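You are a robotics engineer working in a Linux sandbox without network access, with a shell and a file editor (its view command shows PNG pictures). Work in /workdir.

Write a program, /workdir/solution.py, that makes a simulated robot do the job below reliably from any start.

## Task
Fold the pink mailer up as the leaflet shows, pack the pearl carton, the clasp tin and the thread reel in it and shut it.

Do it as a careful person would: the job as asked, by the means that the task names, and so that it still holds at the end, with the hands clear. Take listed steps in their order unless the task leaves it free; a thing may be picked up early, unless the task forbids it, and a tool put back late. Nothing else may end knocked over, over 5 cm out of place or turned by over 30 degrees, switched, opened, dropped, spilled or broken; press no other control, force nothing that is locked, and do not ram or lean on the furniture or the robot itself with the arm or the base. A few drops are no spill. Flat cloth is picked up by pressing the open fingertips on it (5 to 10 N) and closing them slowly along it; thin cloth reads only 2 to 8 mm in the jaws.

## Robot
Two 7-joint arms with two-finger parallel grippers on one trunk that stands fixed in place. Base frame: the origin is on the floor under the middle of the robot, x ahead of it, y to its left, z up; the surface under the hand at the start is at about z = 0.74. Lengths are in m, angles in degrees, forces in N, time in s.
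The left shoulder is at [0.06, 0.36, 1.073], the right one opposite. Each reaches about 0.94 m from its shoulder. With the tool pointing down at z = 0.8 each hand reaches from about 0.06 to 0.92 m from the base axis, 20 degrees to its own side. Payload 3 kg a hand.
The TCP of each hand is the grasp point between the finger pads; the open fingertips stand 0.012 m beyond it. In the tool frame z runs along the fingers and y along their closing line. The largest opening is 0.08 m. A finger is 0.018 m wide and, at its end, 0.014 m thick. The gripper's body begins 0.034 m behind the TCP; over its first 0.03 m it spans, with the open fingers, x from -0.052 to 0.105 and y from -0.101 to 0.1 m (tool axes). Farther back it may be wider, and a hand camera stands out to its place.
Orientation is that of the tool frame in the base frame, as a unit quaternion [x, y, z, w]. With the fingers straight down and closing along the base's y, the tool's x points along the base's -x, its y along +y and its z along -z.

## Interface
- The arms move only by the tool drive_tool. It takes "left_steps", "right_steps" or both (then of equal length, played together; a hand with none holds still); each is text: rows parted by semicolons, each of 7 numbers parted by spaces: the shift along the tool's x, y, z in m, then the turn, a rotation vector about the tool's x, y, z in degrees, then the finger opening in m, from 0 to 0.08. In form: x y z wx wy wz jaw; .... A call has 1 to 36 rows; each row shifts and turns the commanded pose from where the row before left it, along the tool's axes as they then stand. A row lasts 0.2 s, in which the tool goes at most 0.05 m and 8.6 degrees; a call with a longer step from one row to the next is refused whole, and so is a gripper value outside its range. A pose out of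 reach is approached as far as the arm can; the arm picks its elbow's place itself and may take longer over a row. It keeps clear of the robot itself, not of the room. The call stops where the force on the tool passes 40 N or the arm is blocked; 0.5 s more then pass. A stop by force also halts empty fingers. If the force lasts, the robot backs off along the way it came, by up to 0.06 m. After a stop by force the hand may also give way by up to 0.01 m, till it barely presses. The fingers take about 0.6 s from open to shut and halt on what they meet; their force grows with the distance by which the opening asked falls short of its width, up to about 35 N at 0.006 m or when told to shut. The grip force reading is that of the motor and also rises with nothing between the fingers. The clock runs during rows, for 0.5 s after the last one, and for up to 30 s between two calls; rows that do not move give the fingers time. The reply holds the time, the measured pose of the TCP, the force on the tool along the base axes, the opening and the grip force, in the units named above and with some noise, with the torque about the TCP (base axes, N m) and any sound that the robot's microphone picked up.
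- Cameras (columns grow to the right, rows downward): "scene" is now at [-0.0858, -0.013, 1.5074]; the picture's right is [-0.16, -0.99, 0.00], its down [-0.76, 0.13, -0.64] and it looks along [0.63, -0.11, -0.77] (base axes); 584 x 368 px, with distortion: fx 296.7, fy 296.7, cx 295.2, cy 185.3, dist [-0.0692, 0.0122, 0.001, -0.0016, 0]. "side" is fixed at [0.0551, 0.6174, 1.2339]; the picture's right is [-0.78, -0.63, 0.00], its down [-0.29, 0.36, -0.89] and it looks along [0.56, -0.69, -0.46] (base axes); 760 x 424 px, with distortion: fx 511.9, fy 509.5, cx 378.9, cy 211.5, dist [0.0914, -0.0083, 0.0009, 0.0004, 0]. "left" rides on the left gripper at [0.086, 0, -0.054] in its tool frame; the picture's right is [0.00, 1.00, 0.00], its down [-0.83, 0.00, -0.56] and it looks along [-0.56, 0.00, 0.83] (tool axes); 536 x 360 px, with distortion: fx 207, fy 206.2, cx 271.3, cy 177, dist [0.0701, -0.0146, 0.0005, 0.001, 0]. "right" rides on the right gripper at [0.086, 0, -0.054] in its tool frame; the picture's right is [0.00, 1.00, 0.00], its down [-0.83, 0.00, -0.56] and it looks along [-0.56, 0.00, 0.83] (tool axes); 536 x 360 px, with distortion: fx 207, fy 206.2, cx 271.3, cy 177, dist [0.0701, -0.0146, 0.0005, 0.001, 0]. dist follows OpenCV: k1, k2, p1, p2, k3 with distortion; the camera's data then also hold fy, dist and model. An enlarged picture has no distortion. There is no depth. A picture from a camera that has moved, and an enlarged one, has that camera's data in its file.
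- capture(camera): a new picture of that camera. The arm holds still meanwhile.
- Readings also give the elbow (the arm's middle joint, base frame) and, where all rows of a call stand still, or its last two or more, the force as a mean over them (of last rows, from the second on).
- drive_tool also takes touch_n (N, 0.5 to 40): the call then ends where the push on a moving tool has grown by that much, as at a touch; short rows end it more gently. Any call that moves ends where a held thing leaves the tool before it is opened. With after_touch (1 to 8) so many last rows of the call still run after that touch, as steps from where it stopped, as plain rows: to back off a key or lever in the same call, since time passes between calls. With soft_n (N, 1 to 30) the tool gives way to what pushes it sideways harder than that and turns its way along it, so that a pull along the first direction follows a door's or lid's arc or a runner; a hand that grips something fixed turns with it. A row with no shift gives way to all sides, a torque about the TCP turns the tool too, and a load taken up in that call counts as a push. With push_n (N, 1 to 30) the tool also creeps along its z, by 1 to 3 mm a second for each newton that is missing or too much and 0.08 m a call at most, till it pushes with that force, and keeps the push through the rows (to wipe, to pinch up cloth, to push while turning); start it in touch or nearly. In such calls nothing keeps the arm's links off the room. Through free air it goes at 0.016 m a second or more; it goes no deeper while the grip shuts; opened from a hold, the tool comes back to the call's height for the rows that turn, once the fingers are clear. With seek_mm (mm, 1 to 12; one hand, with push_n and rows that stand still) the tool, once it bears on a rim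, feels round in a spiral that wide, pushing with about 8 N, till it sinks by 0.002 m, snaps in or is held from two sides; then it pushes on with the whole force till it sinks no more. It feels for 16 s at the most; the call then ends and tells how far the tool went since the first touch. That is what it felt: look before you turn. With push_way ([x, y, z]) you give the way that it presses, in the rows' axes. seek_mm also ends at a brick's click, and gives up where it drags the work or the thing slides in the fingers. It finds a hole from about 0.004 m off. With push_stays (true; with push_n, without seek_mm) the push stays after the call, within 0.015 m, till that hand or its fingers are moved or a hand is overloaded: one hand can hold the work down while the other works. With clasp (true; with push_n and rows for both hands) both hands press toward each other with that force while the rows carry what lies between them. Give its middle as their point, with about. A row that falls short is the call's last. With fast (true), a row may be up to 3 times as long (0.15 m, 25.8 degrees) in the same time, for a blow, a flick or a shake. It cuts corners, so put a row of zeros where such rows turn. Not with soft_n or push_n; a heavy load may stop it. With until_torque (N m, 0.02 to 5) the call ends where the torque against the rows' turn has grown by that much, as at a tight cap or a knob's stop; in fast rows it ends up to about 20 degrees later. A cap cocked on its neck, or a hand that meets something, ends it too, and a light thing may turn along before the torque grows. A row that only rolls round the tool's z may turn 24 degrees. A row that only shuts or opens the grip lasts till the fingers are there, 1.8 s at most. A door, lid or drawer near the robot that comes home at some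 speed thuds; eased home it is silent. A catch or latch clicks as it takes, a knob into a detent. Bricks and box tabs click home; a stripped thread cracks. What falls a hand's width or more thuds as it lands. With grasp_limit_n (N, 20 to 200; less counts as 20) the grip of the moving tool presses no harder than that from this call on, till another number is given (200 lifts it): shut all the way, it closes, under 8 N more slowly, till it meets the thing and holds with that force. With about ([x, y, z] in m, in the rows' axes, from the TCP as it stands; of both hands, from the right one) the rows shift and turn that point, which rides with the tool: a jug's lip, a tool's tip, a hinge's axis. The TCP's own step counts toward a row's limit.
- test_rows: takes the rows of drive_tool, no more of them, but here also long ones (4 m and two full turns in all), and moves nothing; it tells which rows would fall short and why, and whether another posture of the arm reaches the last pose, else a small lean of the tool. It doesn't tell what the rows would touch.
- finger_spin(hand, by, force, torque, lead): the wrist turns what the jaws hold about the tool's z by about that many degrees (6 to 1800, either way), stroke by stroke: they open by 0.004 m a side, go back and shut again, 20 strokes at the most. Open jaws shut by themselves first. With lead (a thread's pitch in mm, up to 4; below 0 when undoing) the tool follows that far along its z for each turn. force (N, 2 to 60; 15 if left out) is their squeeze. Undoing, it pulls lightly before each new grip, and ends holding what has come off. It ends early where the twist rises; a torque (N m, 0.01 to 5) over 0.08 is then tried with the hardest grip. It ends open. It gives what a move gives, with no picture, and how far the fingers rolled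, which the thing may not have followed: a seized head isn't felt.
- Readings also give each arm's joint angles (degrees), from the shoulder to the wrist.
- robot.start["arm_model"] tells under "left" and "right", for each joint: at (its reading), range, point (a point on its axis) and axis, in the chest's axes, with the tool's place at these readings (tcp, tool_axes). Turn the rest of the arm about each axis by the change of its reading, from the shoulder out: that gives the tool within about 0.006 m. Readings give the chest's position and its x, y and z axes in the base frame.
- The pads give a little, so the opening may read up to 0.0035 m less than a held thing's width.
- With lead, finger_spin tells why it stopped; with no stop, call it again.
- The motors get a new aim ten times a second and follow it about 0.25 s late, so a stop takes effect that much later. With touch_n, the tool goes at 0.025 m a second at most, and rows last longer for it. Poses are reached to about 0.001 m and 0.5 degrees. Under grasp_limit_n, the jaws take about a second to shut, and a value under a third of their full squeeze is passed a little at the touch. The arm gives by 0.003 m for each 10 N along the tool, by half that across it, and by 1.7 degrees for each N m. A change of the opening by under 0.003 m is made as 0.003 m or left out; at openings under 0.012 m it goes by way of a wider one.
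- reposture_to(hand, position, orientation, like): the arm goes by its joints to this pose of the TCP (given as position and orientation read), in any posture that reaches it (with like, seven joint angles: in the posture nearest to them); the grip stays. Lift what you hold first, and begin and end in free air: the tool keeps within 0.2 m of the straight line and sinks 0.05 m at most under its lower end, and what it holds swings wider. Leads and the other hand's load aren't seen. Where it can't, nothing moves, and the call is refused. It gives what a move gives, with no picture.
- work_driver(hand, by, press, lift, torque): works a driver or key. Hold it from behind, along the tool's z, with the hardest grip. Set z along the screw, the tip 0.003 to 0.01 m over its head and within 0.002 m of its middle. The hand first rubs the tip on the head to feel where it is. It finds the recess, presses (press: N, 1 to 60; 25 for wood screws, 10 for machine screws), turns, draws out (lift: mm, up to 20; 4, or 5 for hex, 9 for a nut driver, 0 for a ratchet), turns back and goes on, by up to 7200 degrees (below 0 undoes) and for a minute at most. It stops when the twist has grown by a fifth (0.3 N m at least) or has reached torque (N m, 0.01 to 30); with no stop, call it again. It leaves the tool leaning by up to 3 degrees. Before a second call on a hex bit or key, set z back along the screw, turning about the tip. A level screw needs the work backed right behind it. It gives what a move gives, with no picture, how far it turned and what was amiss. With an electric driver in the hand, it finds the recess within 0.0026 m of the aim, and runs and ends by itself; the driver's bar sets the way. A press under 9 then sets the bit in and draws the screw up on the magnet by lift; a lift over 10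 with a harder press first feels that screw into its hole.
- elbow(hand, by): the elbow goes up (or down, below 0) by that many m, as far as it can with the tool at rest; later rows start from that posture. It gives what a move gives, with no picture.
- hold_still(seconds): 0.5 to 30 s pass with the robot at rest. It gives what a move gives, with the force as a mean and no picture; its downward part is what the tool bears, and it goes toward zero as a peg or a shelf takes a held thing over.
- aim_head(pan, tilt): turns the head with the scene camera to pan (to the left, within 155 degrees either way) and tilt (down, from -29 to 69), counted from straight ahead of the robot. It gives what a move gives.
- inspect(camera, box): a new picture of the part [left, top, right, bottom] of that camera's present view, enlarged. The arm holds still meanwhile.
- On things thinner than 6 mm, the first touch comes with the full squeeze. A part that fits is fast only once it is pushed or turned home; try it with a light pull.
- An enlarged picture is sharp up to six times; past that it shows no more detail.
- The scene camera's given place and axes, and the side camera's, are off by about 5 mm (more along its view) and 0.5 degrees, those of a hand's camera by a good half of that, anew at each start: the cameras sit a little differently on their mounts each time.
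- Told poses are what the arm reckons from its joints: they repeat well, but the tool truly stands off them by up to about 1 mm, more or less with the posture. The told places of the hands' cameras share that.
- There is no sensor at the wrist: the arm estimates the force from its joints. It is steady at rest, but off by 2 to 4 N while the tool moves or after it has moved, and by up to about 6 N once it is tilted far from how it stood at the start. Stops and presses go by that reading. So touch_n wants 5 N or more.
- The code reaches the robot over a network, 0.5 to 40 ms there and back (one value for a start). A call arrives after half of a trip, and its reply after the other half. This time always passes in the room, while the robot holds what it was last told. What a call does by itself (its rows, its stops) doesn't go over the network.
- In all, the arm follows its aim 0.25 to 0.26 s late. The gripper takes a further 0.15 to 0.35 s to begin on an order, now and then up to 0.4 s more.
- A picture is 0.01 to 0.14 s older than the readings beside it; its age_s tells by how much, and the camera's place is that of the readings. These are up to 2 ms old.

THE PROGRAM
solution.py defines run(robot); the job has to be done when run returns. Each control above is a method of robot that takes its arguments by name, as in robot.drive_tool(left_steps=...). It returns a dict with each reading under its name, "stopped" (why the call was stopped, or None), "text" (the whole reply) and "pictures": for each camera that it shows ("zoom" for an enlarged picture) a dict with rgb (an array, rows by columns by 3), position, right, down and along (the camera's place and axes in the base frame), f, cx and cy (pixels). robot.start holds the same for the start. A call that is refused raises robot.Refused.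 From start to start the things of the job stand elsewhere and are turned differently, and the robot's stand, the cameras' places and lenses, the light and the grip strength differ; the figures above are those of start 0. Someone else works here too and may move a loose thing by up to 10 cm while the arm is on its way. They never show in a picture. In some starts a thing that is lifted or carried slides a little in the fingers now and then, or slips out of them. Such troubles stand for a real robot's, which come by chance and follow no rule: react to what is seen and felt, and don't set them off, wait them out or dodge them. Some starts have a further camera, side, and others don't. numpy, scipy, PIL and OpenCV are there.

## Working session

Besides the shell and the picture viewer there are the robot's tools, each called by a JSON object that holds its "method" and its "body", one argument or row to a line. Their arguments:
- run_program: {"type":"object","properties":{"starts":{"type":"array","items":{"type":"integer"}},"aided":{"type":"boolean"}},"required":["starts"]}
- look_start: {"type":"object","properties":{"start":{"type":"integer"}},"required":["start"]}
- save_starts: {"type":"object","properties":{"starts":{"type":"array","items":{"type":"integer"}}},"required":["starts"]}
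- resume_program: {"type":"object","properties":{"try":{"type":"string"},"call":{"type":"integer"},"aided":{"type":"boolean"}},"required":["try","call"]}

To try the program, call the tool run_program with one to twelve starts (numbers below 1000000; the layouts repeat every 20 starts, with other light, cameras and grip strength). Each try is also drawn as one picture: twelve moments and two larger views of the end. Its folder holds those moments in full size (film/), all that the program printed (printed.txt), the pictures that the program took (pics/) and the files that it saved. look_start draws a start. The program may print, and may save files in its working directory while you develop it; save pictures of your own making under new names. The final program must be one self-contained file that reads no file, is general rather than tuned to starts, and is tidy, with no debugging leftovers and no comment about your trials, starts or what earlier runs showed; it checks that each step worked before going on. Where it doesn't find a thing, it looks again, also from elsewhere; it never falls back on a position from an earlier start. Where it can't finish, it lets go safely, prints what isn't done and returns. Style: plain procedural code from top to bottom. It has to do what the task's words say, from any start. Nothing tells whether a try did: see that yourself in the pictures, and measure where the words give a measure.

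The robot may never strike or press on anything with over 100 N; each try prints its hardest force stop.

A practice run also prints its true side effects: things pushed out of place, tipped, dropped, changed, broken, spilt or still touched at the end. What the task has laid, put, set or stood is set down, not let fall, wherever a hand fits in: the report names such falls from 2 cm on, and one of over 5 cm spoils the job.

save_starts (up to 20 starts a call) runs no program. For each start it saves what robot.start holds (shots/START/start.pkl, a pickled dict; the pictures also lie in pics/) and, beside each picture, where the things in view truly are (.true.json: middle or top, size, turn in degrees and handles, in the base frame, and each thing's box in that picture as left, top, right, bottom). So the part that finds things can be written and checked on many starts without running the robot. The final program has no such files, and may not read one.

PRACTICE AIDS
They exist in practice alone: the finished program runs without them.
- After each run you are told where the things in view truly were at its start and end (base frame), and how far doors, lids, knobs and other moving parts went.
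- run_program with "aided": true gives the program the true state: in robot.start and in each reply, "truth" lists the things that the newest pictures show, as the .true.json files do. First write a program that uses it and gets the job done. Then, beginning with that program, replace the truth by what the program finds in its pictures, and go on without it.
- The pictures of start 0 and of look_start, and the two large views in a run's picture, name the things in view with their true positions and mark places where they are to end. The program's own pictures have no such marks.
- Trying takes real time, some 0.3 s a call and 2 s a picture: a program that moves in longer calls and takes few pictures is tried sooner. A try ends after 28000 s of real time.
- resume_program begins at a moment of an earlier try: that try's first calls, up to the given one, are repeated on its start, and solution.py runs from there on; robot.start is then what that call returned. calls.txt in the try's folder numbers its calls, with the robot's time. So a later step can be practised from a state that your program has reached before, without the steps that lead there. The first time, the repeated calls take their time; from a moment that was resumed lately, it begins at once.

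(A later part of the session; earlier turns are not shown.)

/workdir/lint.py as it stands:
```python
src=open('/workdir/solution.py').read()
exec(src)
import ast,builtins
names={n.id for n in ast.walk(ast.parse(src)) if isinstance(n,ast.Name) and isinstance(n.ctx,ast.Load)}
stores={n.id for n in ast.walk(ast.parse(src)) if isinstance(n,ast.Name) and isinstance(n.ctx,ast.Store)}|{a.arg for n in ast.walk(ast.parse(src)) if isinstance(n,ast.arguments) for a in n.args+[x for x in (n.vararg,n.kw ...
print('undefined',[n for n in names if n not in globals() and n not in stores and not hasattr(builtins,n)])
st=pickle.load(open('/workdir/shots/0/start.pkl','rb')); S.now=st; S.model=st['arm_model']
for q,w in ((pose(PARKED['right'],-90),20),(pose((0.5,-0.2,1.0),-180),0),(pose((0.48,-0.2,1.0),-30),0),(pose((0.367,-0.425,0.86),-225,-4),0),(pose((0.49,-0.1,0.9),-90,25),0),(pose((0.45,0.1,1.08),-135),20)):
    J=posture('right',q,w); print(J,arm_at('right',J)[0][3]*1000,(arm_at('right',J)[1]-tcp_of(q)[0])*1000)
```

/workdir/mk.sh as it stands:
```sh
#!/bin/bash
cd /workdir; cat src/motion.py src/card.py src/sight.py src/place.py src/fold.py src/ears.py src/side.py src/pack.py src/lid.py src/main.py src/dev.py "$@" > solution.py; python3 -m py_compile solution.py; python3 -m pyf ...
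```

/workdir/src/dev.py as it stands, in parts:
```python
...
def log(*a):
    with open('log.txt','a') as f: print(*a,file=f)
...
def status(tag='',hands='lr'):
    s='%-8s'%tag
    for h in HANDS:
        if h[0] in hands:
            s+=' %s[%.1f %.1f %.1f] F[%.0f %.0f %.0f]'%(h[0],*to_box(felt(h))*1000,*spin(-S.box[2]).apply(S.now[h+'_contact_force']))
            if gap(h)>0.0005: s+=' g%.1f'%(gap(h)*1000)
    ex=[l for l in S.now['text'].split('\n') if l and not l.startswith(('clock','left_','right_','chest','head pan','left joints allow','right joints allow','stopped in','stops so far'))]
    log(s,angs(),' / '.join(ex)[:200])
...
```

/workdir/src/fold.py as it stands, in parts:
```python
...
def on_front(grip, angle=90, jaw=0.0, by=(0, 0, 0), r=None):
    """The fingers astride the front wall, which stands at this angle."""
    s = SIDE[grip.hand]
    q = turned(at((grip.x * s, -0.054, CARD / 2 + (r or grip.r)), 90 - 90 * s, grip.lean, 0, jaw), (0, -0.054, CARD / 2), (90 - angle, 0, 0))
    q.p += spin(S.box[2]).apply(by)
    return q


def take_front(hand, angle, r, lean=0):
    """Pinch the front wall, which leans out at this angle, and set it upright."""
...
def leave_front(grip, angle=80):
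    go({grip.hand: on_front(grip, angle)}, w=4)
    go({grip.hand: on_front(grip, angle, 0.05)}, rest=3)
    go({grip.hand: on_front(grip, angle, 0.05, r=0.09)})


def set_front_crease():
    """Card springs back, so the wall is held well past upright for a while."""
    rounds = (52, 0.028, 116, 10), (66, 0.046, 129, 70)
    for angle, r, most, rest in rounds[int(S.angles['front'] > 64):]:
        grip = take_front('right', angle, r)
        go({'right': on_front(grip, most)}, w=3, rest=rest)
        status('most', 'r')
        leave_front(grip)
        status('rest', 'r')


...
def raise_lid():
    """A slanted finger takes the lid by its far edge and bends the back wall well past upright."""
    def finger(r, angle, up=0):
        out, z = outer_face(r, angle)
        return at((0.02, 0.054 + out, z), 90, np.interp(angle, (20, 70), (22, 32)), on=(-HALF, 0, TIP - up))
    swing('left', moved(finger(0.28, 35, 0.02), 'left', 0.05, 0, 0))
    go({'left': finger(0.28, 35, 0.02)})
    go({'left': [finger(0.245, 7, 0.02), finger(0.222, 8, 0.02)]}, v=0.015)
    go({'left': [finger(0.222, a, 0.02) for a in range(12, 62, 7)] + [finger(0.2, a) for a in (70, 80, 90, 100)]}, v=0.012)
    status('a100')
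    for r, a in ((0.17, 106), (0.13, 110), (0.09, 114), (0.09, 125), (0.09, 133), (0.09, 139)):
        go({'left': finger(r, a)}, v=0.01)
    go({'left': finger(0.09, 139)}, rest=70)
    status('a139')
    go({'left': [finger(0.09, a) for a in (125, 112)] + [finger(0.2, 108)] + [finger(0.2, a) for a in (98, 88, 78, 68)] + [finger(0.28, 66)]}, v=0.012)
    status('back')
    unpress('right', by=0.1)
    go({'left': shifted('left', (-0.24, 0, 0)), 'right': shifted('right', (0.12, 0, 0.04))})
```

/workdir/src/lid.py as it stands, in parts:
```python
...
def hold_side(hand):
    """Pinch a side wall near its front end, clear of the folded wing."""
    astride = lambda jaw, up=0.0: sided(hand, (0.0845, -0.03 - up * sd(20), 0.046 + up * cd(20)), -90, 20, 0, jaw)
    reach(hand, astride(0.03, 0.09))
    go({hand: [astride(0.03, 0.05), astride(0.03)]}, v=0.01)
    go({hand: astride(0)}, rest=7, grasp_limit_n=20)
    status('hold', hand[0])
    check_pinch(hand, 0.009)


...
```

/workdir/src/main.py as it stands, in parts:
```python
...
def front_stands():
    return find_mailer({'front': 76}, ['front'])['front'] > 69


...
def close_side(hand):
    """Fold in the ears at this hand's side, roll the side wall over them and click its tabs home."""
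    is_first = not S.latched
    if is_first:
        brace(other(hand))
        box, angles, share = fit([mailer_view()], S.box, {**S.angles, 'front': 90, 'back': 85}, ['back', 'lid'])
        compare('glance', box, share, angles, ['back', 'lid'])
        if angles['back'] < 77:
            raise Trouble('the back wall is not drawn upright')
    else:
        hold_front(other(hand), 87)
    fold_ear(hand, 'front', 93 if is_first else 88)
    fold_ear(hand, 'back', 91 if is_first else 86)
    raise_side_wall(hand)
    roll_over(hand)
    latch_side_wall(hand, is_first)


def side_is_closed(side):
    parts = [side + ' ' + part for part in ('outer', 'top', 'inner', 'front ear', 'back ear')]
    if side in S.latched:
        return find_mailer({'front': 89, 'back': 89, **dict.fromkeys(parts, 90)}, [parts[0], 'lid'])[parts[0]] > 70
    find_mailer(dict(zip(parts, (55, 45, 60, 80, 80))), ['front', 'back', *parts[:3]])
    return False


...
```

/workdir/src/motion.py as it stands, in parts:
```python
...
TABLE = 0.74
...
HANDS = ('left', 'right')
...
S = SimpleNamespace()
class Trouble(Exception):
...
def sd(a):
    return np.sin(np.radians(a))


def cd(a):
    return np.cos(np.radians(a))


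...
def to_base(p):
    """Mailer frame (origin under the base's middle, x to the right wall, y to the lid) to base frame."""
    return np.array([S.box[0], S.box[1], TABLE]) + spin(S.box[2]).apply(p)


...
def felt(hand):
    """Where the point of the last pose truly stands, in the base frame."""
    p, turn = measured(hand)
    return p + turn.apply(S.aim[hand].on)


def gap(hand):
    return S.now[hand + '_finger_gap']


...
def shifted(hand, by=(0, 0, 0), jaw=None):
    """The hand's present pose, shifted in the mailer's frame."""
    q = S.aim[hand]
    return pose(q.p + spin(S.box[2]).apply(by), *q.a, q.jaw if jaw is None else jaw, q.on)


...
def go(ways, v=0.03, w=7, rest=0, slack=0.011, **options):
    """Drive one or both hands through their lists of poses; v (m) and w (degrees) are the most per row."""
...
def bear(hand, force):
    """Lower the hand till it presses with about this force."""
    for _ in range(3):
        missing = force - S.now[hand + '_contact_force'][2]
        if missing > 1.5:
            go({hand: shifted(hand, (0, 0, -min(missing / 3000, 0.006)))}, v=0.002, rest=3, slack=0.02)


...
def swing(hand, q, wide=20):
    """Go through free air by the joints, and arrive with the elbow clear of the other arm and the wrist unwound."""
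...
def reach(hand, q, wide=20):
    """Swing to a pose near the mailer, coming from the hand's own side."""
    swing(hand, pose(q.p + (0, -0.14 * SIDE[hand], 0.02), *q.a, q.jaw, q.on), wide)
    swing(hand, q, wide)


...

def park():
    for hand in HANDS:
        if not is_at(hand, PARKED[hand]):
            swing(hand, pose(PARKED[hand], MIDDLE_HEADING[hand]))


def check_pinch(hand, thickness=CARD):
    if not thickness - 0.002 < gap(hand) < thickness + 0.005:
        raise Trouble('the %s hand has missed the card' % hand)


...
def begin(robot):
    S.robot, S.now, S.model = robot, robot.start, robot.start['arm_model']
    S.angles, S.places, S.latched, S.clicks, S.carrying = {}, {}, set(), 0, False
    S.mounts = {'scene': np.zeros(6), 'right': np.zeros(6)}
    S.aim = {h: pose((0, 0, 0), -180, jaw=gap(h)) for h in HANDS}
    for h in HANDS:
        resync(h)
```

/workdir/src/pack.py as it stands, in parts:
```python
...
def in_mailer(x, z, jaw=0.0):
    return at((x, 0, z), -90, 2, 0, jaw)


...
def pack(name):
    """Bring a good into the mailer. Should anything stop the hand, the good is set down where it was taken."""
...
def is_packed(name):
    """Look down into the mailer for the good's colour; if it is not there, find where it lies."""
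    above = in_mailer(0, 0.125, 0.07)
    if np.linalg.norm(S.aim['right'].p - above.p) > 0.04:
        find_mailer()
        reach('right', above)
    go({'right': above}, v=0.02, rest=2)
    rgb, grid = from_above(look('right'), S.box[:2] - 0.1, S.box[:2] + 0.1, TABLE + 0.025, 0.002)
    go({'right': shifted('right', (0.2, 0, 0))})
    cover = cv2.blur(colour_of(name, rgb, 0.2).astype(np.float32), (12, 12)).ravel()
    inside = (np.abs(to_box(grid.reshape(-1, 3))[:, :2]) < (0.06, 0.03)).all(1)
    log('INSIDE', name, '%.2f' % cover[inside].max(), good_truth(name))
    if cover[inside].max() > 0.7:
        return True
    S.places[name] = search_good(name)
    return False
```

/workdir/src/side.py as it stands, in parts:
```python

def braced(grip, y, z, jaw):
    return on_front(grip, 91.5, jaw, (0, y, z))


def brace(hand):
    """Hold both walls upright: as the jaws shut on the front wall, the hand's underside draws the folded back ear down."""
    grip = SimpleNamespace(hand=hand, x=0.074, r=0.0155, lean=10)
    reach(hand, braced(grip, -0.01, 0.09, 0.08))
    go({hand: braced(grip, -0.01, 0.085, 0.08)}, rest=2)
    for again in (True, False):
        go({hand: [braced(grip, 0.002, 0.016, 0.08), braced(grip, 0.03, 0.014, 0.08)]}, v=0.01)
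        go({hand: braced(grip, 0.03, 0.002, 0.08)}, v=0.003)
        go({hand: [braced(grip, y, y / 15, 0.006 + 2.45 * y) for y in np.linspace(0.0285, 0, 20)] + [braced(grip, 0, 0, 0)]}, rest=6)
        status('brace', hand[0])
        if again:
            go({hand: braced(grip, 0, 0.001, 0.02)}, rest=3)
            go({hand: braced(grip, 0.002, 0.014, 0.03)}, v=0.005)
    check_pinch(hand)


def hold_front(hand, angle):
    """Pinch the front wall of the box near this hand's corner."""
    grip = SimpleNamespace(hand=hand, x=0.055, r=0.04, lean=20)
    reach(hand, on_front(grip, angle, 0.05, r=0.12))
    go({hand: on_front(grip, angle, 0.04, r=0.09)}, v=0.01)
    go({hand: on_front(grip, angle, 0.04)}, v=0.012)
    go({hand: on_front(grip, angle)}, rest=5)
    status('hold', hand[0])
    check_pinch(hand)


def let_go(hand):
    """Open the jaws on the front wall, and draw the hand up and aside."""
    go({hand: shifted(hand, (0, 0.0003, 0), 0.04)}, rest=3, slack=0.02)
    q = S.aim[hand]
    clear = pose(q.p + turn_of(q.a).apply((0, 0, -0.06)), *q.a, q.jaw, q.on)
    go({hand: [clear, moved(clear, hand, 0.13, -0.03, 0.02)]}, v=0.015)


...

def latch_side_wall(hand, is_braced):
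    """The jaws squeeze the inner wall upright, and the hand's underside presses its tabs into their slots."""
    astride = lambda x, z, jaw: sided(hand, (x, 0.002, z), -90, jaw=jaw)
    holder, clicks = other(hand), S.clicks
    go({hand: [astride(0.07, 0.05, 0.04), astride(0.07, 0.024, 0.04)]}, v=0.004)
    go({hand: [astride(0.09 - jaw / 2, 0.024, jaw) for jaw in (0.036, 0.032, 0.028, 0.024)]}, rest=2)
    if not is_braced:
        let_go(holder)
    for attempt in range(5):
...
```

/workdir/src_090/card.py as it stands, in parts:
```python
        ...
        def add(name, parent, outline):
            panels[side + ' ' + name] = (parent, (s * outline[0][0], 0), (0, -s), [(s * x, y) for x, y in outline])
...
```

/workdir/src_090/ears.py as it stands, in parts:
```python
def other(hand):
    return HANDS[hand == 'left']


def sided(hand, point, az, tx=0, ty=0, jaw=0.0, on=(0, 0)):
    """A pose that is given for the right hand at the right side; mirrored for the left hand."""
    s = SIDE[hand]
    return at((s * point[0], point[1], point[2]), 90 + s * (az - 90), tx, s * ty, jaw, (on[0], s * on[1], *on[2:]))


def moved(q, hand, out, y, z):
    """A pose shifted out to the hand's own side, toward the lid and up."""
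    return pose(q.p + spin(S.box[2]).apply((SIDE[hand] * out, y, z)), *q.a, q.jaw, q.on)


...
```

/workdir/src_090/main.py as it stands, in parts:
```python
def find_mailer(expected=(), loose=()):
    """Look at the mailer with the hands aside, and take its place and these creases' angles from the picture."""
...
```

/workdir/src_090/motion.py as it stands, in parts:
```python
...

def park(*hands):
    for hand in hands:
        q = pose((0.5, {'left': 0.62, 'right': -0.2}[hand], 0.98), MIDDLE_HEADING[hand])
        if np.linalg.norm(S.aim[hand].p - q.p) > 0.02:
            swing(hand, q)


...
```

```bash
cd /workdir && cp -r src src_092 && python3 - <<'EOF'
import re
def sub(path, old, new, n=1):
    s=open(path).read(); assert s.count(old)>=1,(path,old); s=s.replace(old,new) if n==0 else s.replace(old,new,n); open(path,'w').write(s)
sub('src/motion.py','''def park():
    for hand in HANDS:
''','''def park(*hands):
    for hand in hands or HANDS:
''')
sub('src/motion.py',"S.angles, S.places, S.latched, S.clicks, S.carrying = {}, {}, set(), 0, False","S.angles, S.places, S.latched, S.clicks, S.front_bend, S.carrying = {}, {}, set(), 0, 0, False")
sub('src/fold.py','''    rounds = (52, 0.028, 116, 10), (66, 0.046, 129, 70)
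    for angle, r, most, rest in rounds[int(S.angles['front'] > 64):]:
        grip = take_front('right', angle, r)
        go({'right': on_front(grip, most)}, w=3, rest=rest)
        status('most', 'r')
        leave_front(grip)
        status('rest', 'r')
''','''    for angle, r, most, rest in (52, 0.028, 116, 10), (66, 0.046, 129, 70):
        if S.front_bend < most:
            grip = take_front('right', angle, r)
            go({'right': on_front(grip, most)}, w=3, rest=rest)
            status('most', 'r')
            check_pinch('right')
            S.front_bend = most
            leave_front(grip)
            status('rest', 'r')
''')
sub('src/fold.py',"""    go({'left': shifted('left', (-0.24, 0, 0)), 'right': shifted('right', (0.12, 0, 0.04))})""","""    go({'left': shifted('left', (-0.24, 0, 0))})
    swing('right', shifted('right', (0.12, 0, 0.04)))""")
sub('src/main.py',"return find_mailer({'front': 76}, ['front'])['front'] > 69","return find_mailer({'front': 76}, ['front'])['front'] > 45 and S.front_bend > 120")
sub('src/main.py','''        brace(other(hand))
''','''        brace(other(hand))
        park(hand)
''')
sub('src/main.py','''    find_mailer(dict(zip(parts, (55, 45, 60, 80, 80))), ['front', 'back', *parts[:3]])
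    return False
''','''    if find_mailer(dict(zip(parts, (50, 40, 60, 80, 80))), ['front', 'back', *parts[:3]])[parts[0]] > 25:
        raise Trouble('the %s side wall has not clicked home' % side)
    return False
''')
s=open('src/side.py').read()
a=s.index('def braced('); b=s.index('def hold_front(')
s=s[:a]+'''def brace(hand):
    """Hold both walls upright. While the other hand steadies the front wall, this hand's underside draws
    the folded back ear down and toward it, and its jaws take the front wall over."""
    grip = SimpleNamespace(hand=hand, x=0.074, r=0.0155, lean=10)
    over = lambda y, z, jaw=0.08: on_front(grip, 91.5, jaw, (0, y, z))
    take_front(other(hand), 74, 0.044, 25)
    reach(hand, over(-0.01, 0.09))
    go({hand: over(-0.01, 0.085)}, rest=2)
    go({hand: [over(0.002, 0.016), over(0.03, 0.014)]}, v=0.01)
    go({hand: over(0.03, 0.002)}, v=0.003)
    status('touch')
    go({hand: [over(y, y / 15, 0.006 + 2.45 * y) for y in np.linspace(0.0285, 0, 20)] + [over(0, 0, 0)]}, rest=6)
    status('brace')
    check_pinch(hand)
    let_go(other(hand))
    status('alone', hand[0])


'''+s[b:]
a=s.index('def latch_side_wall(')
s=s[:a]+'''def astride(hand, x, z, jaw):
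    return sided(hand, (x, 0.002, z), -90, jaw=jaw)


def press_tabs(hand, is_braced):
    """The jaws squeeze the inner wall upright, and the hand's underside presses its tabs into their slots."""
    go({hand: astride(hand, 0.082, 0.024, 0.019)}, v=0.002, rest=2)
    go({hand: astride(hand, 0.083, 0.024, 0.014)}, rest=3)
    go({hand: astride(hand, 0.0845, 0.025, 0.0095)}, rest=5)
    status('squeeze')
    if gap(hand) > 0.0115:
        raise Trouble('the inner wall does not stand upright')
    go({hand: astride(hand, 0.0845, 0.024, 0.014)}, rest=3)
    if is_braced:
        go({other(hand): shifted(other(hand), (0, 0.0003, 0), 0.008)}, rest=4)
    go({hand: astride(hand, 0.0845, 0.019, 0.014)}, v=0.002, rest=2)
    go({hand: astride(hand, 0.0845, 0.0188, 0.007)}, rest=6)
    bear(hand, 22)
    status('press', hand[0])
    go({hand: shifted(hand, (0, 0, 0.0003), 0.02)}, rest=5, slack=0.02)
    status('open', hand[0])


def latch_side_wall(hand, is_braced):
    """Take the side wall between the fingers, and press it down till its tabs click."""
    clicks = S.clicks
    go({hand: [astride(hand, 0.07, 0.05, 0.04), astride(hand, 0.07, 0.024, 0.04)]}, v=0.004)
    go({hand: [astride(hand, 0.09 - jaw / 2, 0.024, jaw) for jaw in (0.036, 0.032, 0.028, 0.024)]}, rest=2)
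    if not is_braced:
        let_go(other(hand))
    for _ in range(6):
        try:
            press_tabs(hand, is_braced)
        except Trouble as why:
            print('Pressing the tabs in: %s' % why)
            log('AGAIN', str(why)[:100])
        if felt(hand)[2] < TABLE + 0.014:
            raise Trouble('the side wall is not between the fingers')
        if S.clicks > clicks:
            break
    if is_braced:
        let_go(other(hand))
    bear(hand, 27)
    status('home', hand[0])
    go({hand: astride(hand, 0.0845, 0.1, 0.03)}, v=0.008)
    go({hand: moved(S.aim[hand], hand, 0.15, -0.02, 0.03)})
    log('CLICKS', S.clicks - clicks)
    if S.clicks > clicks:
        S.latched.add(hand)
'''
open('src/side.py','w').write(s)
sub('src/lid.py','''    astride = lambda jaw, up=0.0: sided(hand, (0.0845, -0.03 - up * sd(20), 0.046 + up * cd(20)), -90, 20, 0, jaw)
    reach(hand, astride(0.03, 0.09))
    go({hand: [astride(0.03, 0.05), astride(0.03)]}, v=0.01)
    go({hand: astride(0)}, rest=7, grasp_limit_n=20)
''','''    on_wall = lambda jaw, up=0.0: sided(hand, (0.0845, -0.03 - up * sd(20), 0.046 + up * cd(20)), -90, 20, 0, jaw)
    reach(hand, on_wall(0.03, 0.09))
    go({hand: [on_wall(0.03, 0.05), on_wall(0.03)]}, v=0.01)
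    go({hand: on_wall(0)}, rest=7, grasp_limit_n=20)
''')
sub('src/pack.py','''    above = in_mailer(0, 0.125, 0.07)
    if np.linalg.norm(S.aim['right'].p - above.p) > 0.04:
        find_mailer()
        reach('right', above)
    go({'right': above}, v=0.02, rest=2)
''','''    if np.linalg.norm(S.aim['right'].p - to_base((0, 0, 0.125))) > 0.04:
        find_mailer()
        swing('right', in_mailer(0.26, 0.125), 0)
    go({'right': in_mailer(0, 0.125, 0.07)}, v=0.02, rest=2)
''')
EOF
./mk.sh && python3 lint.py | head -1
```

```text
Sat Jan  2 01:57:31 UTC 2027
undefined ['job']
```

{"method": "run_program", "body": {
  "starts": [42,43,44,45,48,49,51,54,56,57,58,59],
  "aided": true
}}

```text
start 42: the program ran to its end; ended at 962 s after 403 calls; force stops 0; side effects: none; picture: runs/093_start42/film.png
truly, at the start (base frame, m): pink mailer middle [0.602, 0.192, 0.741], turned -71.0 degrees; pearl carton middle [0.641, -0.178, 0.759], turned -83.0 degrees; pink mailer inside top [0.606, 0.193, 0.743], turned -71.0 degrees; clasp tin middle [0.561, -0.187, 0.758], turned -87.0 degrees; thread reel middle [0.481, -0.183, 0.758], turned -87.0 degrees; pink mailer left front ear middle [0.487, 0.267, 0.741], turned to -0.0 degrees (shut 90.0, open 0.0); beige project board middle [0.561, -0.182, 0.745], turned -87.0 degrees; pink mailer front wall middle [0.522, 0.164, 0.741], turned to 0.0 degrees (shut 90.0, open 0.0); pink mailer left outer wall middle [0.563, 0.305, 0.741], turned to -0.0 degrees (shut 90.0, open 0.0); pink mailer left wall top middle [0.551, 0.338, 0.741], turned to 0.0 degrees (shut 90.0, open 0.0); pink mailer left inner wall middle [0.54, 0.371, 0.741], turned to 0.0 degrees (shut 90.0, open 0.0); pink mailer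 left back ear middle [0.646, 0.323, 0.741], turned to 0.0 degrees (shut 90.0, open 0.0); pink mailer right front ear middle [0.559, 0.062, 0.741], turned to -0.0 degrees (shut 90.0, open 0.0); pink mailer back wall middle [0.683, 0.221, 0.741], turned to -0.0 degrees (shut 90.0, open 0.0); pink mailer right outer wall middle [0.642, 0.079, 0.741], turned to -0.0 degrees (shut 90.0, open 0.0); pink mailer right wall top middle [0.654, 0.046, 0.741], turned to 0.0 degrees (shut 90.0, open 0.0)
truly, at the end (base frame, m): pink mailer middle [0.534, 0.205, 0.741], turned -90.0 degrees; pearl carton middle [0.532, 0.234, 0.752], turned -178.0 degrees; pink mailer inside top [0.538, 0.205, 0.743], turned -90.0 degrees; clasp tin middle [0.535, 0.179, 0.751], turned -42.0 degrees; thread reel middle [0.534, 0.235, 0.769], turned -86.0 degrees; beige project board middle [0.561, -0.182, 0.745], turned -87.0 degrees; pink mailer right wall top middle [0.534, 0.12, 0.805], turned to 88.0 degrees (shut 90.0, open 0.0); pink mailer left wall top middle [0.535, 0.29, 0.805], turned to 89.4 degrees (shut 90.0, open 0.0); pink mailer right outer wall middle [0.534, 0.116, 0.773], turned to 89.6 degrees (shut 90.0, open 0.0); pink mailer right front ear middle [0.503, 0.12, 0.772], turned to 89.5 degrees (shut 90.0, open 0.0); pink mailer right inner wall middle [0.534, 0.123, 0.774], turned to 91.4 degrees (shut 90.0, open 0.0); pink mailer right back ear middle [0.563, 0.119, 0.771], turned to 89.5 degrees (shut 90.0, open 0.0); pink mailer right lid wing middle [0.535, 0.13, 0.779], turned to 94.4 degrees (shut 90.0, open 0.0); pink mailer left outer wall middle [0.535, 0.293, 0.773], turned to 89.6 degrees (shut 90.0, open 0.0); pink mailer left front ear middle [0.504, 0.29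, 0.772], turned to 89.5 degrees (shut 90.0, open 0.0); pink mailer left inner wall middle [0.535, 0.286, 0.774], turned to 90.0 degrees (shut 90.0, open 0.0)
truly, parts that move: pink mailer left front ear turns from 90 (shut) to 0 (open) degrees: -0 at the start, -0 to 142.2 on the way, 89.5 at the end; pink mailer front wall turns from 90 (shut) to 0 (open) degrees: 0 at the start, 0 to 128.3 on the way, 89.4 at the end; pink mailer left outer wall turns from 90 (shut) to 0 (open) degrees: -0 at the start, -0 to 90.4 on the way, 89.6 at the end; pink mailer left wall top turns from 90 (shut) to 0 (open) degrees: 0 at the start, 0 to 98.1 on the way, 89.4 at the end; pink mailer left inner wall turns from 90 (shut) to 0 (open) degrees: 0 at the start, 0 to 105.1 on the way, 90 at the end; pink mailer left back ear turns from 90 (shut) to 0 (open) degrees: 0 at the start, -1.2 to 136.8 on the way, 89.5 at the end; pink mailer right front ear turns from 90 (shut) to 0 (open) degrees: -0 at the start, -0 to 148.9 on the way, 89.5 at the end; pink mailer back wall turns from 90 (shut) to 0 (open) degrees: -0 at the start, -0.3 to 136.8 on the way, 91 at the end
Trying to pack the thread reel: the thread reel is not in the jaws
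The mailer is folded up, packed and shut.

start 43: the program ran to its end; ended at 935 s after 387 calls; force stops 0; side effects: none; picture: runs/093_start43/film.png
truly, at the start (base frame, m): pink mailer middle [0.428, 0.09, 0.741], turned -133.0 degrees; pearl carton middle [0.561, -0.243, 0.759], turned -95.0 degrees; pink mailer inside top [0.431, 0.087, 0.743], turned -133.0 degrees; clasp tin middle [0.481, -0.235, 0.758], turned -99.0 degrees; thread reel middle [0.404, -0.213, 0.758], turned -99.0 degrees; pink mailer left back ear middle [0.563, 0.112, 0.741], turned to 0.0 degrees (shut 90.0, open 0.0); pink mailer left outer wall middle [0.51, 0.177, 0.741], turned to -0.0 degrees (shut 90.0, open 0.0); pink mailer left wall top middle [0.533, 0.203, 0.741], turned to 0.0 degrees (shut 90.0, open 0.0); beige project board middle [0.482, -0.23, 0.745], turned -99.0 degrees; pink mailer back wall middle [0.49, 0.031, 0.741], turned to -0.0 degrees (shut 90.0, open 0.0); pink mailer left inner wall middle [0.557, 0.228, 0.741], turned to 0.0 degrees (shut 90.0, open 0.0); pink mailer left lid wing middle [0.62, 0.047, 0.741], turned to 0.0 degrees (shut 90.0, open 0.0); pink mailer left front ear middle [0.44, 0.227, 0.741], turned to -0.0 degrees (shut 90.0, open 0.0); pink mailer lid middle [0.551, -0.026, 0.741], turned to -0.0 degrees (shut 90.0, open 0.0); pink mailer front wall middle [0.365, 0.148, 0.741], turned to 0.0 degrees (shut 90.0, open 0.0); pink mailer right back ear middle [0.415, -0.047, 0.741], turned to 0.0 degrees (shut 90.0, open 0.0)
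truly, at the end (base frame, m): pink mailer middle [0.495, 0.203, 0.741], turned -88.0 degrees; pearl carton middle [0.494, 0.231, 0.752], turned -177.0 degrees; pink mailer inside top [0.499, 0.203, 0.743], turned -88.0 degrees; clasp tin middle [0.498, 0.177, 0.751], turned -52.0 degrees; thread reel middle [0.492, 0.231, 0.769], turned -52.0 degrees; beige project board middle [0.482, -0.231, 0.745], turned -99.0 degrees; pink mailer right wall top middle [0.498, 0.117, 0.805], turned to 89.5 degrees (shut 90.0, open 0.0); pink mailer left wall top middle [0.492, 0.288, 0.805], turned to 89.4 degrees (shut 90.0, open 0.0); pink mailer right outer wall middle [0.498, 0.114, 0.773], turned to 89.6 degrees (shut 90.0, open 0.0); pink mailer right front ear middle [0.468, 0.116, 0.772], turned to 89.5 degrees (shut 90.0, open 0.0); pink mailer right inner wall middle [0.498, 0.121, 0.774], turned to 89.9 degrees (shut 90.0, open 0.0); pink mailer right back ear middle [0.528, 0.119, 0.771], turned to 89.5 degrees (shut 90.0, open 0.0); pink mailer right lid wing middle [0.499, 0.128, 0.779], turned to 95.7 degrees (shut 90.0, open 0.0); pink mailer left outer wall middle [0.491, 0.291, 0.773], turned to 89.6 degrees (shut 90.0, open 0.0); teal t-shirt middle [0.706, -0.462, 0.776], its own corners (two of the hem, then the upper outer ends) [[0.71, -0.541, 0.745], [0.702, -0.469, 0.745], [0.804, -0.412, 0.745], [0.629, -0.516, 0.745]], the middle of its top edge [0.729, -0.378, 0.749], 20% lying open; pink mailer left back ear middle [0.521, 0.289, 0.771], turned to 89.5 degrees (shut 90.0, open 0.0)
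truly, parts that move: pink mailer left back ear turns from 90 (shut) to 0 (open) degrees: 0 at the start, -1.3 to 139.8 on the way, 89.5 at the end; pink mailer left outer wall turns from 90 (shut) to 0 (open) degrees: -0 at the start, -0 to 90.4 on the way, 89.6 at the end; pink mailer left wall top turns from 90 (shut) to 0 (open) degrees: 0 at the start, -0.1 to 99.5 on the way, 89.4 at the end; pink mailer back wall turns from 90 (shut) to 0 (open) degrees: -0 at the start, -0 to 136.4 on the way, 91 at the end; pink mailer left inner wall turns from 90 (shut) to 0 (open) degrees: 0 at the start, 0 to 109.7 on the way, 89.9 at the end; pink mailer left lid wing turns from 90 (shut) to 0 (open) degrees: 0 at the start, -0.2 to 162.6 on the way, 95.8 at the end; pink mailer left front ear turns from 90 (shut) to 0 (open) degrees: -0 at the start, -0 to 143 on the way, 89.5 at the end; pink mailer lid turns from 90 (shut) to 0 (open) degrees: -0 at the start, -5.9 to 91.5 on the way, 91.5 at the end
Pressing the tabs in: the inner wall does not stand upright
Pressing the tabs in: the inner wall does not stand upright
Pressing the tabs in: the inner wall does not stand upright
Pressing the tabs in: the inner wall does not stand upright
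The mailer is folded up, packed and shut.

start 44: the program ran to its end; ended at 939 s after 383 calls; force stops 0; side effects: none; picture: runs/093_start44/film.png
truly, at the start (base frame, m): pink mailer middle [0.496, 0.002, 0.741], turned -48.0 degrees; pearl carton middle [0.543, -0.244, 0.759], turned -87.0 degrees; pink mailer inside top [0.499, 0.005, 0.743], turned -48.0 degrees; clasp tin middle [0.463, -0.247, 0.758], turned -91.0 degrees; thread reel middle [0.383, -0.237, 0.758], turned -91.0 degrees; pink mailer left lid wing middle [0.555, 0.191, 0.741], turned to 0.0 degrees (shut 90.0, open 0.0); pink mailer lid middle [0.622, 0.116, 0.741], turned to -0.0 degrees (shut 90.0, open 0.0); pink mailer left back ear middle [0.486, 0.14, 0.741], turned to 0.0 degrees (shut 90.0, open 0.0); pink mailer back wall middle [0.56, 0.06, 0.741], turned to -0.0 degrees (shut 90.0, open 0.0); beige project board middle [0.463, -0.242, 0.745], turned -91.0 degrees; pink mailer tuck flap middle [0.682, 0.17, 0.741], turned to -0.0 degrees (shut 90.0, open 0.0); pink mailer left outer wall middle [0.416, 0.091, 0.741], turned to -0.0 degrees (shut 90.0, open 0.0); pink mailer right lid wing middle [0.69, 0.042, 0.741], turned to 0.0 degrees (shut 90.0, open 0.0); pink mailer left wall top middle [0.393, 0.117, 0.741], turned to 0.0 degrees (shut 90.0, open 0.0); pink mailer right back ear middle [0.632, -0.022, 0.741], turned to 0.0 degrees (shut 90.0, open 0.0); pink mailer left inner wall middle [0.37, 0.143, 0.741], turned to 0.0 degrees (shut 90.0, open 0.0)
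truly, at the end (base frame, m): pink mailer middle [0.5, 0.205, 0.741], turned -90.0 degrees; pearl carton middle [0.5, 0.233, 0.752], turned -178.0 degrees; pink mailer inside top [0.504, 0.205, 0.743], turned -90.0 degrees; clasp tin middle [0.501, 0.178, 0.751], turned -45.0 degrees; thread reel middle [0.499, 0.233, 0.769], turned -46.0 degrees; beige project board middle [0.464, -0.242, 0.745], turned -91.0 degrees; pink mailer right wall top middle [0.501, 0.12, 0.805], turned to 88.2 degrees (shut 90.0, open 0.0); pink mailer left wall top middle [0.5, 0.29, 0.805], turned to 89.9 degrees (shut 90.0, open 0.0); pink mailer right outer wall middle [0.501, 0.116, 0.773], turned to 89.6 degrees (shut 90.0, open 0.0); pink mailer right front ear middle [0.47, 0.12, 0.772], turned to 89.5 degrees (shut 90.0, open 0.0); pink mailer right back ear middle [0.53, 0.12, 0.771], turned to 89.5 degrees (shut 90.0, open 0.0); pink mailer right inner wall middle [0.501, 0.123, 0.774], turned to 91.2 degrees (shut 90.0, open 0.0); pink mailer right lid wing middle [0.502, 0.13, 0.779], turned to 94.6 degrees (shut 90.0, open 0.0); pink mailer left outer wall middle [0.5, 0.293, 0.773], turned to 89.6 degrees (shut 90.0, open 0.0); pink mailer left back ear middle [0.529, 0.29, 0.771], turned to 89.5 degrees (shut 90.0, open 0.0); pink mailer left front ear middle [0.469, 0.29, 0.772], turned to 89.5 degrees (shut 90.0, open 0.0)
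truly, parts that move: pink mailer left lid wing turns from 90 (shut) to 0 (open) degrees: 0 at the start, -0.3 to 163.1 on the way, 94.9 at the end; pink mailer lid turns from 90 (shut) to 0 (open) degrees: -0 at the start, -6.4 to 91.5 on the way, 91.5 at the end; pink mailer left back ear turns from 90 (shut) to 0 (open) degrees: 0 at the start, -1.2 to 138.6 on the way, 89.5 at the end; pink mailer back wall turns from 90 (shut) to 0 (open) degrees: -0 at the start, -0 to 136.7 on the way, 91 at the end; pink mailer tuck flap turns from 90 (shut) to 0 (open) degrees: -0 at the start, -0 to 117 on the way, 88.1 at the end; pink mailer left outer wall turns from 90 (shut) to 0 (open) degrees: -0 at the start, -0 to 90.4 on the way, 89.6 at the end; pink mailer right lid wing turns from 90 (shut) to 0 (open) degrees: 0 at the start, -22.2 to 162 on the way, 94.6 at the end; pink mailer left wall top turns from 90 (shut) to 0 (open) degrees: 0 at the start, 0 to 98.7 on the way, 89.9 at the end
The mailer is folded up, packed and shut.

start 45: the program ran to its end; ended at 974 s after 406 calls; force stops 0; side effects: none; picture: runs/093_start45/film.png
truly, at the start (base frame, m): pink mailer middle [0.521, 0.209, 0.741], turned 138.0 degrees; pearl carton middle [0.461, -0.355, 0.759], turned 179.0 degrees; pink mailer inside top [0.518, 0.206, 0.743], turned 138.0 degrees; clasp tin middle [0.463, -0.275, 0.758], turned 175.0 degrees; thread reel middle [0.48, -0.196, 0.758], turned 175.0 degrees; beige project board middle [0.468, -0.276, 0.745], turned 175.0 degrees; pink mailer back wall middle [0.463, 0.146, 0.741], turned to -0.0 degrees (shut 90.0, open 0.0); pink mailer left back ear middle [0.545, 0.074, 0.741], turned to 0.0 degrees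 (shut 90.0, open 0.0); pink mailer left outer wall middle [0.61, 0.129, 0.741], turned to -0.0 degrees (shut 90.0, open 0.0); pink mailer lid middle [0.407, 0.084, 0.741], turned to -0.0 degrees (shut 90.0, open 0.0); pink mailer left wall top middle [0.635, 0.105, 0.741], turned to 0.0 degrees (shut 90.0, open 0.0); pink mailer left lid wing middle [0.481, 0.016, 0.741], turned to 0.0 degrees (shut 90.0, open 0.0); pink mailer front wall middle [0.578, 0.272, 0.741], turned to 0.0 degrees (shut 90.0, open 0.0); pink mailer left front ear middle [0.658, 0.199, 0.741], turned to -0.0 degrees (shut 90.0, open 0.0); pink mailer right back ear middle [0.384, 0.22, 0.741], turned to 0.0 degrees (shut 90.0, open 0.0); pink mailer left inner wall middle [0.661, 0.082, 0.741], turned to 0.0 degrees (shut 90.0, open 0.0)
truly, at the end (base frame, m): pink mailer middle [0.49, 0.2, 0.741], turned -89.0 degrees; pearl carton middle [0.491, 0.228, 0.752], turned -180.0 degrees; pink mailer inside top [0.494, 0.2, 0.743], turned -89.0 degrees; clasp tin middle [0.489, 0.174, 0.751], turned -139.0 degrees; thread reel middle [0.486, 0.228, 0.769], turned -139.0 degrees; beige project board middle [0.469, -0.275, 0.745], turned 175.0 degrees; pink mailer right wall top middle [0.491, 0.115, 0.805], turned to 87.5 degrees (shut 90.0, open 0.0); pink mailer right outer wall middle [0.491, 0.111, 0.773], turned to 89.6 degrees (shut 90.0, open 0.0); pink mailer left wall top middle [0.489, 0.285, 0.805], turned to 89.4 degrees (shut 90.0, open 0.0); pink mailer right back ear middle [0.521, 0.115, 0.771], turned to 89.5 degrees (shut 90.0, open 0.0); pink mailer right front ear middle [0.461, 0.114, 0.772], turned to 89.5 degrees (shut 90.0, open 0.0); pink mailer right inner wall middle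 [0.491, 0.119, 0.774], turned to 91.8 degrees (shut 90.0, open 0.0); pink mailer right lid wing middle [0.492, 0.126, 0.779], turned to 96.3 degrees (shut 90.0, open 0.0); pink mailer left outer wall middle [0.489, 0.288, 0.773], turned to 89.6 degrees (shut 90.0, open 0.0); pink mailer left back ear middle [0.519, 0.285, 0.771], turned to 89.5 degrees (shut 90.0, open 0.0); pink mailer left inner wall middle [0.489, 0.281, 0.774], turned to 90.0 degrees (shut 90.0, open 0.0)
truly, parts that move: pink mailer back wall turns from 90 (shut) to 0 (open) degrees: -0 at the start, -0 to 136.7 on the way, 91 at the end; pink mailer left back ear turns from 90 (shut) to 0 (open) degrees: 0 at the start, -1.2 to 137.3 on the way, 89.5 at the end; pink mailer left outer wall turns from 90 (shut) to 0 (open) degrees: -0 at the start, -0 to 90.4 on the way, 89.6 at the end; pink mailer lid turns from 90 (shut) to 0 (open) degrees: -0 at the start, -6.2 to 91.5 on the way, 91.5 at the end; pink mailer left wall top turns from 90 (shut) to 0 (open) degrees: 0 at the start, 0 to 99.2 on the way, 89.4 at the end; pink mailer left lid wing turns from 90 (shut) to 0 (open) degrees: 0 at the start, 0 to 165.2 on the way, 98.8 at the end; pink mailer front wall turns from 90 (shut) to 0 (open) degrees: 0 at the start, 0 to 128.7 on the way, 89.4 at the end; pink mailer left front ear turns from 90 (shut) to 0 (open) degrees: -0 at the start, -0 to 143.8 on the way, 89.5 at the end
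Pressing the tabs in: the inner wall does not stand upright
Pressing the tabs in: the inner wall does not stand upright
The mailer is folded up, packed and shut.

start 48: the program ran to its end; ended at 963 s after 396 calls; force stops 0; side effects: none; picture: runs/093_start48/film.png
truly, at the start (base frame, m): pink mailer middle [0.599, 0.112, 0.741], turned -17.0 degrees; pearl carton middle [0.802, -0.183, 0.759], turned -96.0 degrees; pink mailer inside top [0.6, 0.115, 0.743], turned -17.0 degrees; clasp tin middle [0.722, -0.173, 0.758], turned -100.0 degrees; thread reel middle [0.645, -0.15, 0.758], turned -100.0 degrees; pink mailer back wall middle [0.623, 0.194, 0.741], turned to -0.0 degrees (shut 90.0, open 0.0); beige project board middle [0.723, -0.168, 0.745], turned -100.0 degrees; pink mailer lid middle [0.647, 0.274, 0.741], turned to -0.0 degrees (shut 90.0, open 0.0); pink mailer right back ear middle [0.727, 0.161, 0.741], turned to 0.0 degrees (shut 90.0, open 0.0); pink mailer right lid wing middle [0.743, 0.246, 0.741], turned to 0.0 degrees (shut 90.0, open 0.0); pink mailer tuck flap middle [0.67, 0.351, 0.741], turned to -0.0 degrees (shut 90.0, open 0.0); pink mailer right outer wall middle [0.714, 0.077, 0.741], turned to -0.0 degrees (shut 90.0, open 0.0); pink mailer left lid wing middle [0.551, 0.303, 0.741], turned to 0.0 degrees (shut 90.0, open 0.0); pink mailer left back ear middle [0.519, 0.223, 0.741], turned to 0.0 degrees (shut 90.0, open 0.0); pink mailer right wall top middle [0.747, 0.067, 0.741], turned to 0.0 degrees (shut 90.0, open 0.0); pink mailer left outer wall middle [0.484, 0.146, 0.741], turned to -0.0 degrees (shut 90.0, open 0.0)
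truly, at the end (base frame, m): pink mailer middle [0.537, 0.193, 0.741], turned -91.0 degrees; pearl carton middle [0.538, 0.224, 0.752], turned -180.0 degrees; pink mailer inside top [0.541, 0.193, 0.743], turned -91.0 degrees; clasp tin middle [0.537, 0.166, 0.751], turned -56.0 degrees; thread reel middle [0.534, 0.22, 0.769], turned -55.0 degrees; beige project board middle [0.724, -0.168, 0.745], turned -100.0 degrees; pink mailer right wall top middle [0.536, 0.107, 0.805], turned to 86.6 degrees (shut 90.0, open 0.0); pink mailer right outer wall middle [0.536, 0.104, 0.773], turned to 89.6 degrees (shut 90.0, open 0.0); pink mailer right front ear middle [0.505, 0.108, 0.772], turned to 89.5 degrees (shut 90.0, open 0.0); pink mailer right inner wall middle [0.536, 0.111, 0.774], turned to 92.7 degrees (shut 90.0, open 0.0); pink mailer right back ear middle [0.566, 0.107, 0.771], turned to 89.5 degrees (shut 90.0, open 0.0); pink mailer right lid wing middle [0.537, 0.118, 0.779], turned to 95.9 degrees (shut 90.0, open 0.0); pink mailer left wall top middle [0.538, 0.278, 0.805], turned to 89.2 degrees (shut 90.0, open 0.0); pink mailer left outer wall middle [0.538, 0.281, 0.773], turned to 89.6 degrees (shut 90.0, open 0.0); pink mailer left front ear middle [0.507, 0.278, 0.772], turned to 89.5 degrees (shut 90.0, open 0.0); pink mailer left inner wall middle [0.538, 0.274, 0.774], turned to 90.1 degrees (shut 90.0, open 0.0)
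truly, parts that move: pink mailer back wall turns from 90 (shut) to 0 (open) degrees: -0 at the start, -0.4 to 136.6 on the way, 91 at the end; pink mailer lid turns from 90 (shut) to 0 (open) degrees: -0 at the start, -6.4 to 91.5 on the way, 91.5 at the end; pink mailer right back ear turns from 90 (shut) to 0 (open) degrees: 0 at the start, -2.9 to 127.2 on the way, 89.5 at the end; pink mailer right lid wing turns from 90 (shut) to 0 (open) degrees: 0 at the start, -16.2 to 160.7 on the way, 95.9 at the end; pink mailer tuck flap turns from 90 (shut) to 0 (open) degrees: -0 at the start, -0 to 115.6 on the way, 88.1 at the end; pink mailer right outer wall turns from 90 (shut) to 0 (open) degrees: -0 at the start, -0.1 to 90.4 on the way, 89.6 at the end; pink mailer left lid wing turns from 90 (shut) to 0 (open) degrees: 0 at the start, 0 to 163.3 on the way, 97.5 at the end; pink mailer left back ear turns from 90 (shut) to 0 (open) degrees: 0 at the start, -1.2 to 141.9 on the way, 89.5 at the end
Pressing the tabs in: the inner wall does not stand upright
Pressing the tabs in: the inner wall does not stand upright
The mailer is folded up, packed and shut.

start 49: the program ran to its end; ended at 935 s after 383 calls; force stops 0; side effects: none; picture: runs/093_start49/film.png
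truly, at the start (base frame, m): pink mailer middle [0.539, 0.158, 0.741], turned -38.0 degrees; pearl carton middle [0.621, -0.238, 0.759], turned -90.0 degrees; pink mailer inside top [0.542, 0.161, 0.743], turned -38.0 degrees; clasp tin middle [0.54, -0.238, 0.758], turned -94.0 degrees; thread reel middle [0.461, -0.224, 0.758], turned -94.0 degrees; pink mailer back wall middle [0.592, 0.225, 0.741], turned to -0.0 degrees (shut 90.0, open 0.0); pink mailer lid middle [0.644, 0.291, 0.741], turned to -0.0 degrees (shut 90.0, open 0.0); pink mailer right lid wing middle [0.723, 0.229, 0.741], turned to 0.0 degrees (shut 90.0, open 0.0); pink mailer right back ear middle [0.677, 0.156, 0.741], turned to 0.0 degrees (shut 90.0, open 0.0); pink mailer tuck flap middle [0.694, 0.354, 0.741], turned to -0.0 degrees (shut 90.0, open 0.0); pink mailer left lid wing middle [0.566, 0.353, 0.741], turned to 0.0 degrees (shut 90.0, open 0.0); pink mailer right outer wall middle [0.633, 0.084, 0.741], turned to -0.0 degrees (shut 90.0, open 0.0); pink mailer left back ear middle [0.506, 0.291, 0.741], turned to 0.0 degrees (shut 90.0, open 0.0); beige project board middle [0.541, -0.233, 0.745], turned -94.0 degrees; pink mailer right wall top middle [0.661, 0.062, 0.741], turned to 0.0 degrees (shut 90.0, open 0.0); pink mailer right inner wall middle [0.687, 0.041, 0.741], turned to 0.0 degrees (shut 90.0, open 0.0)
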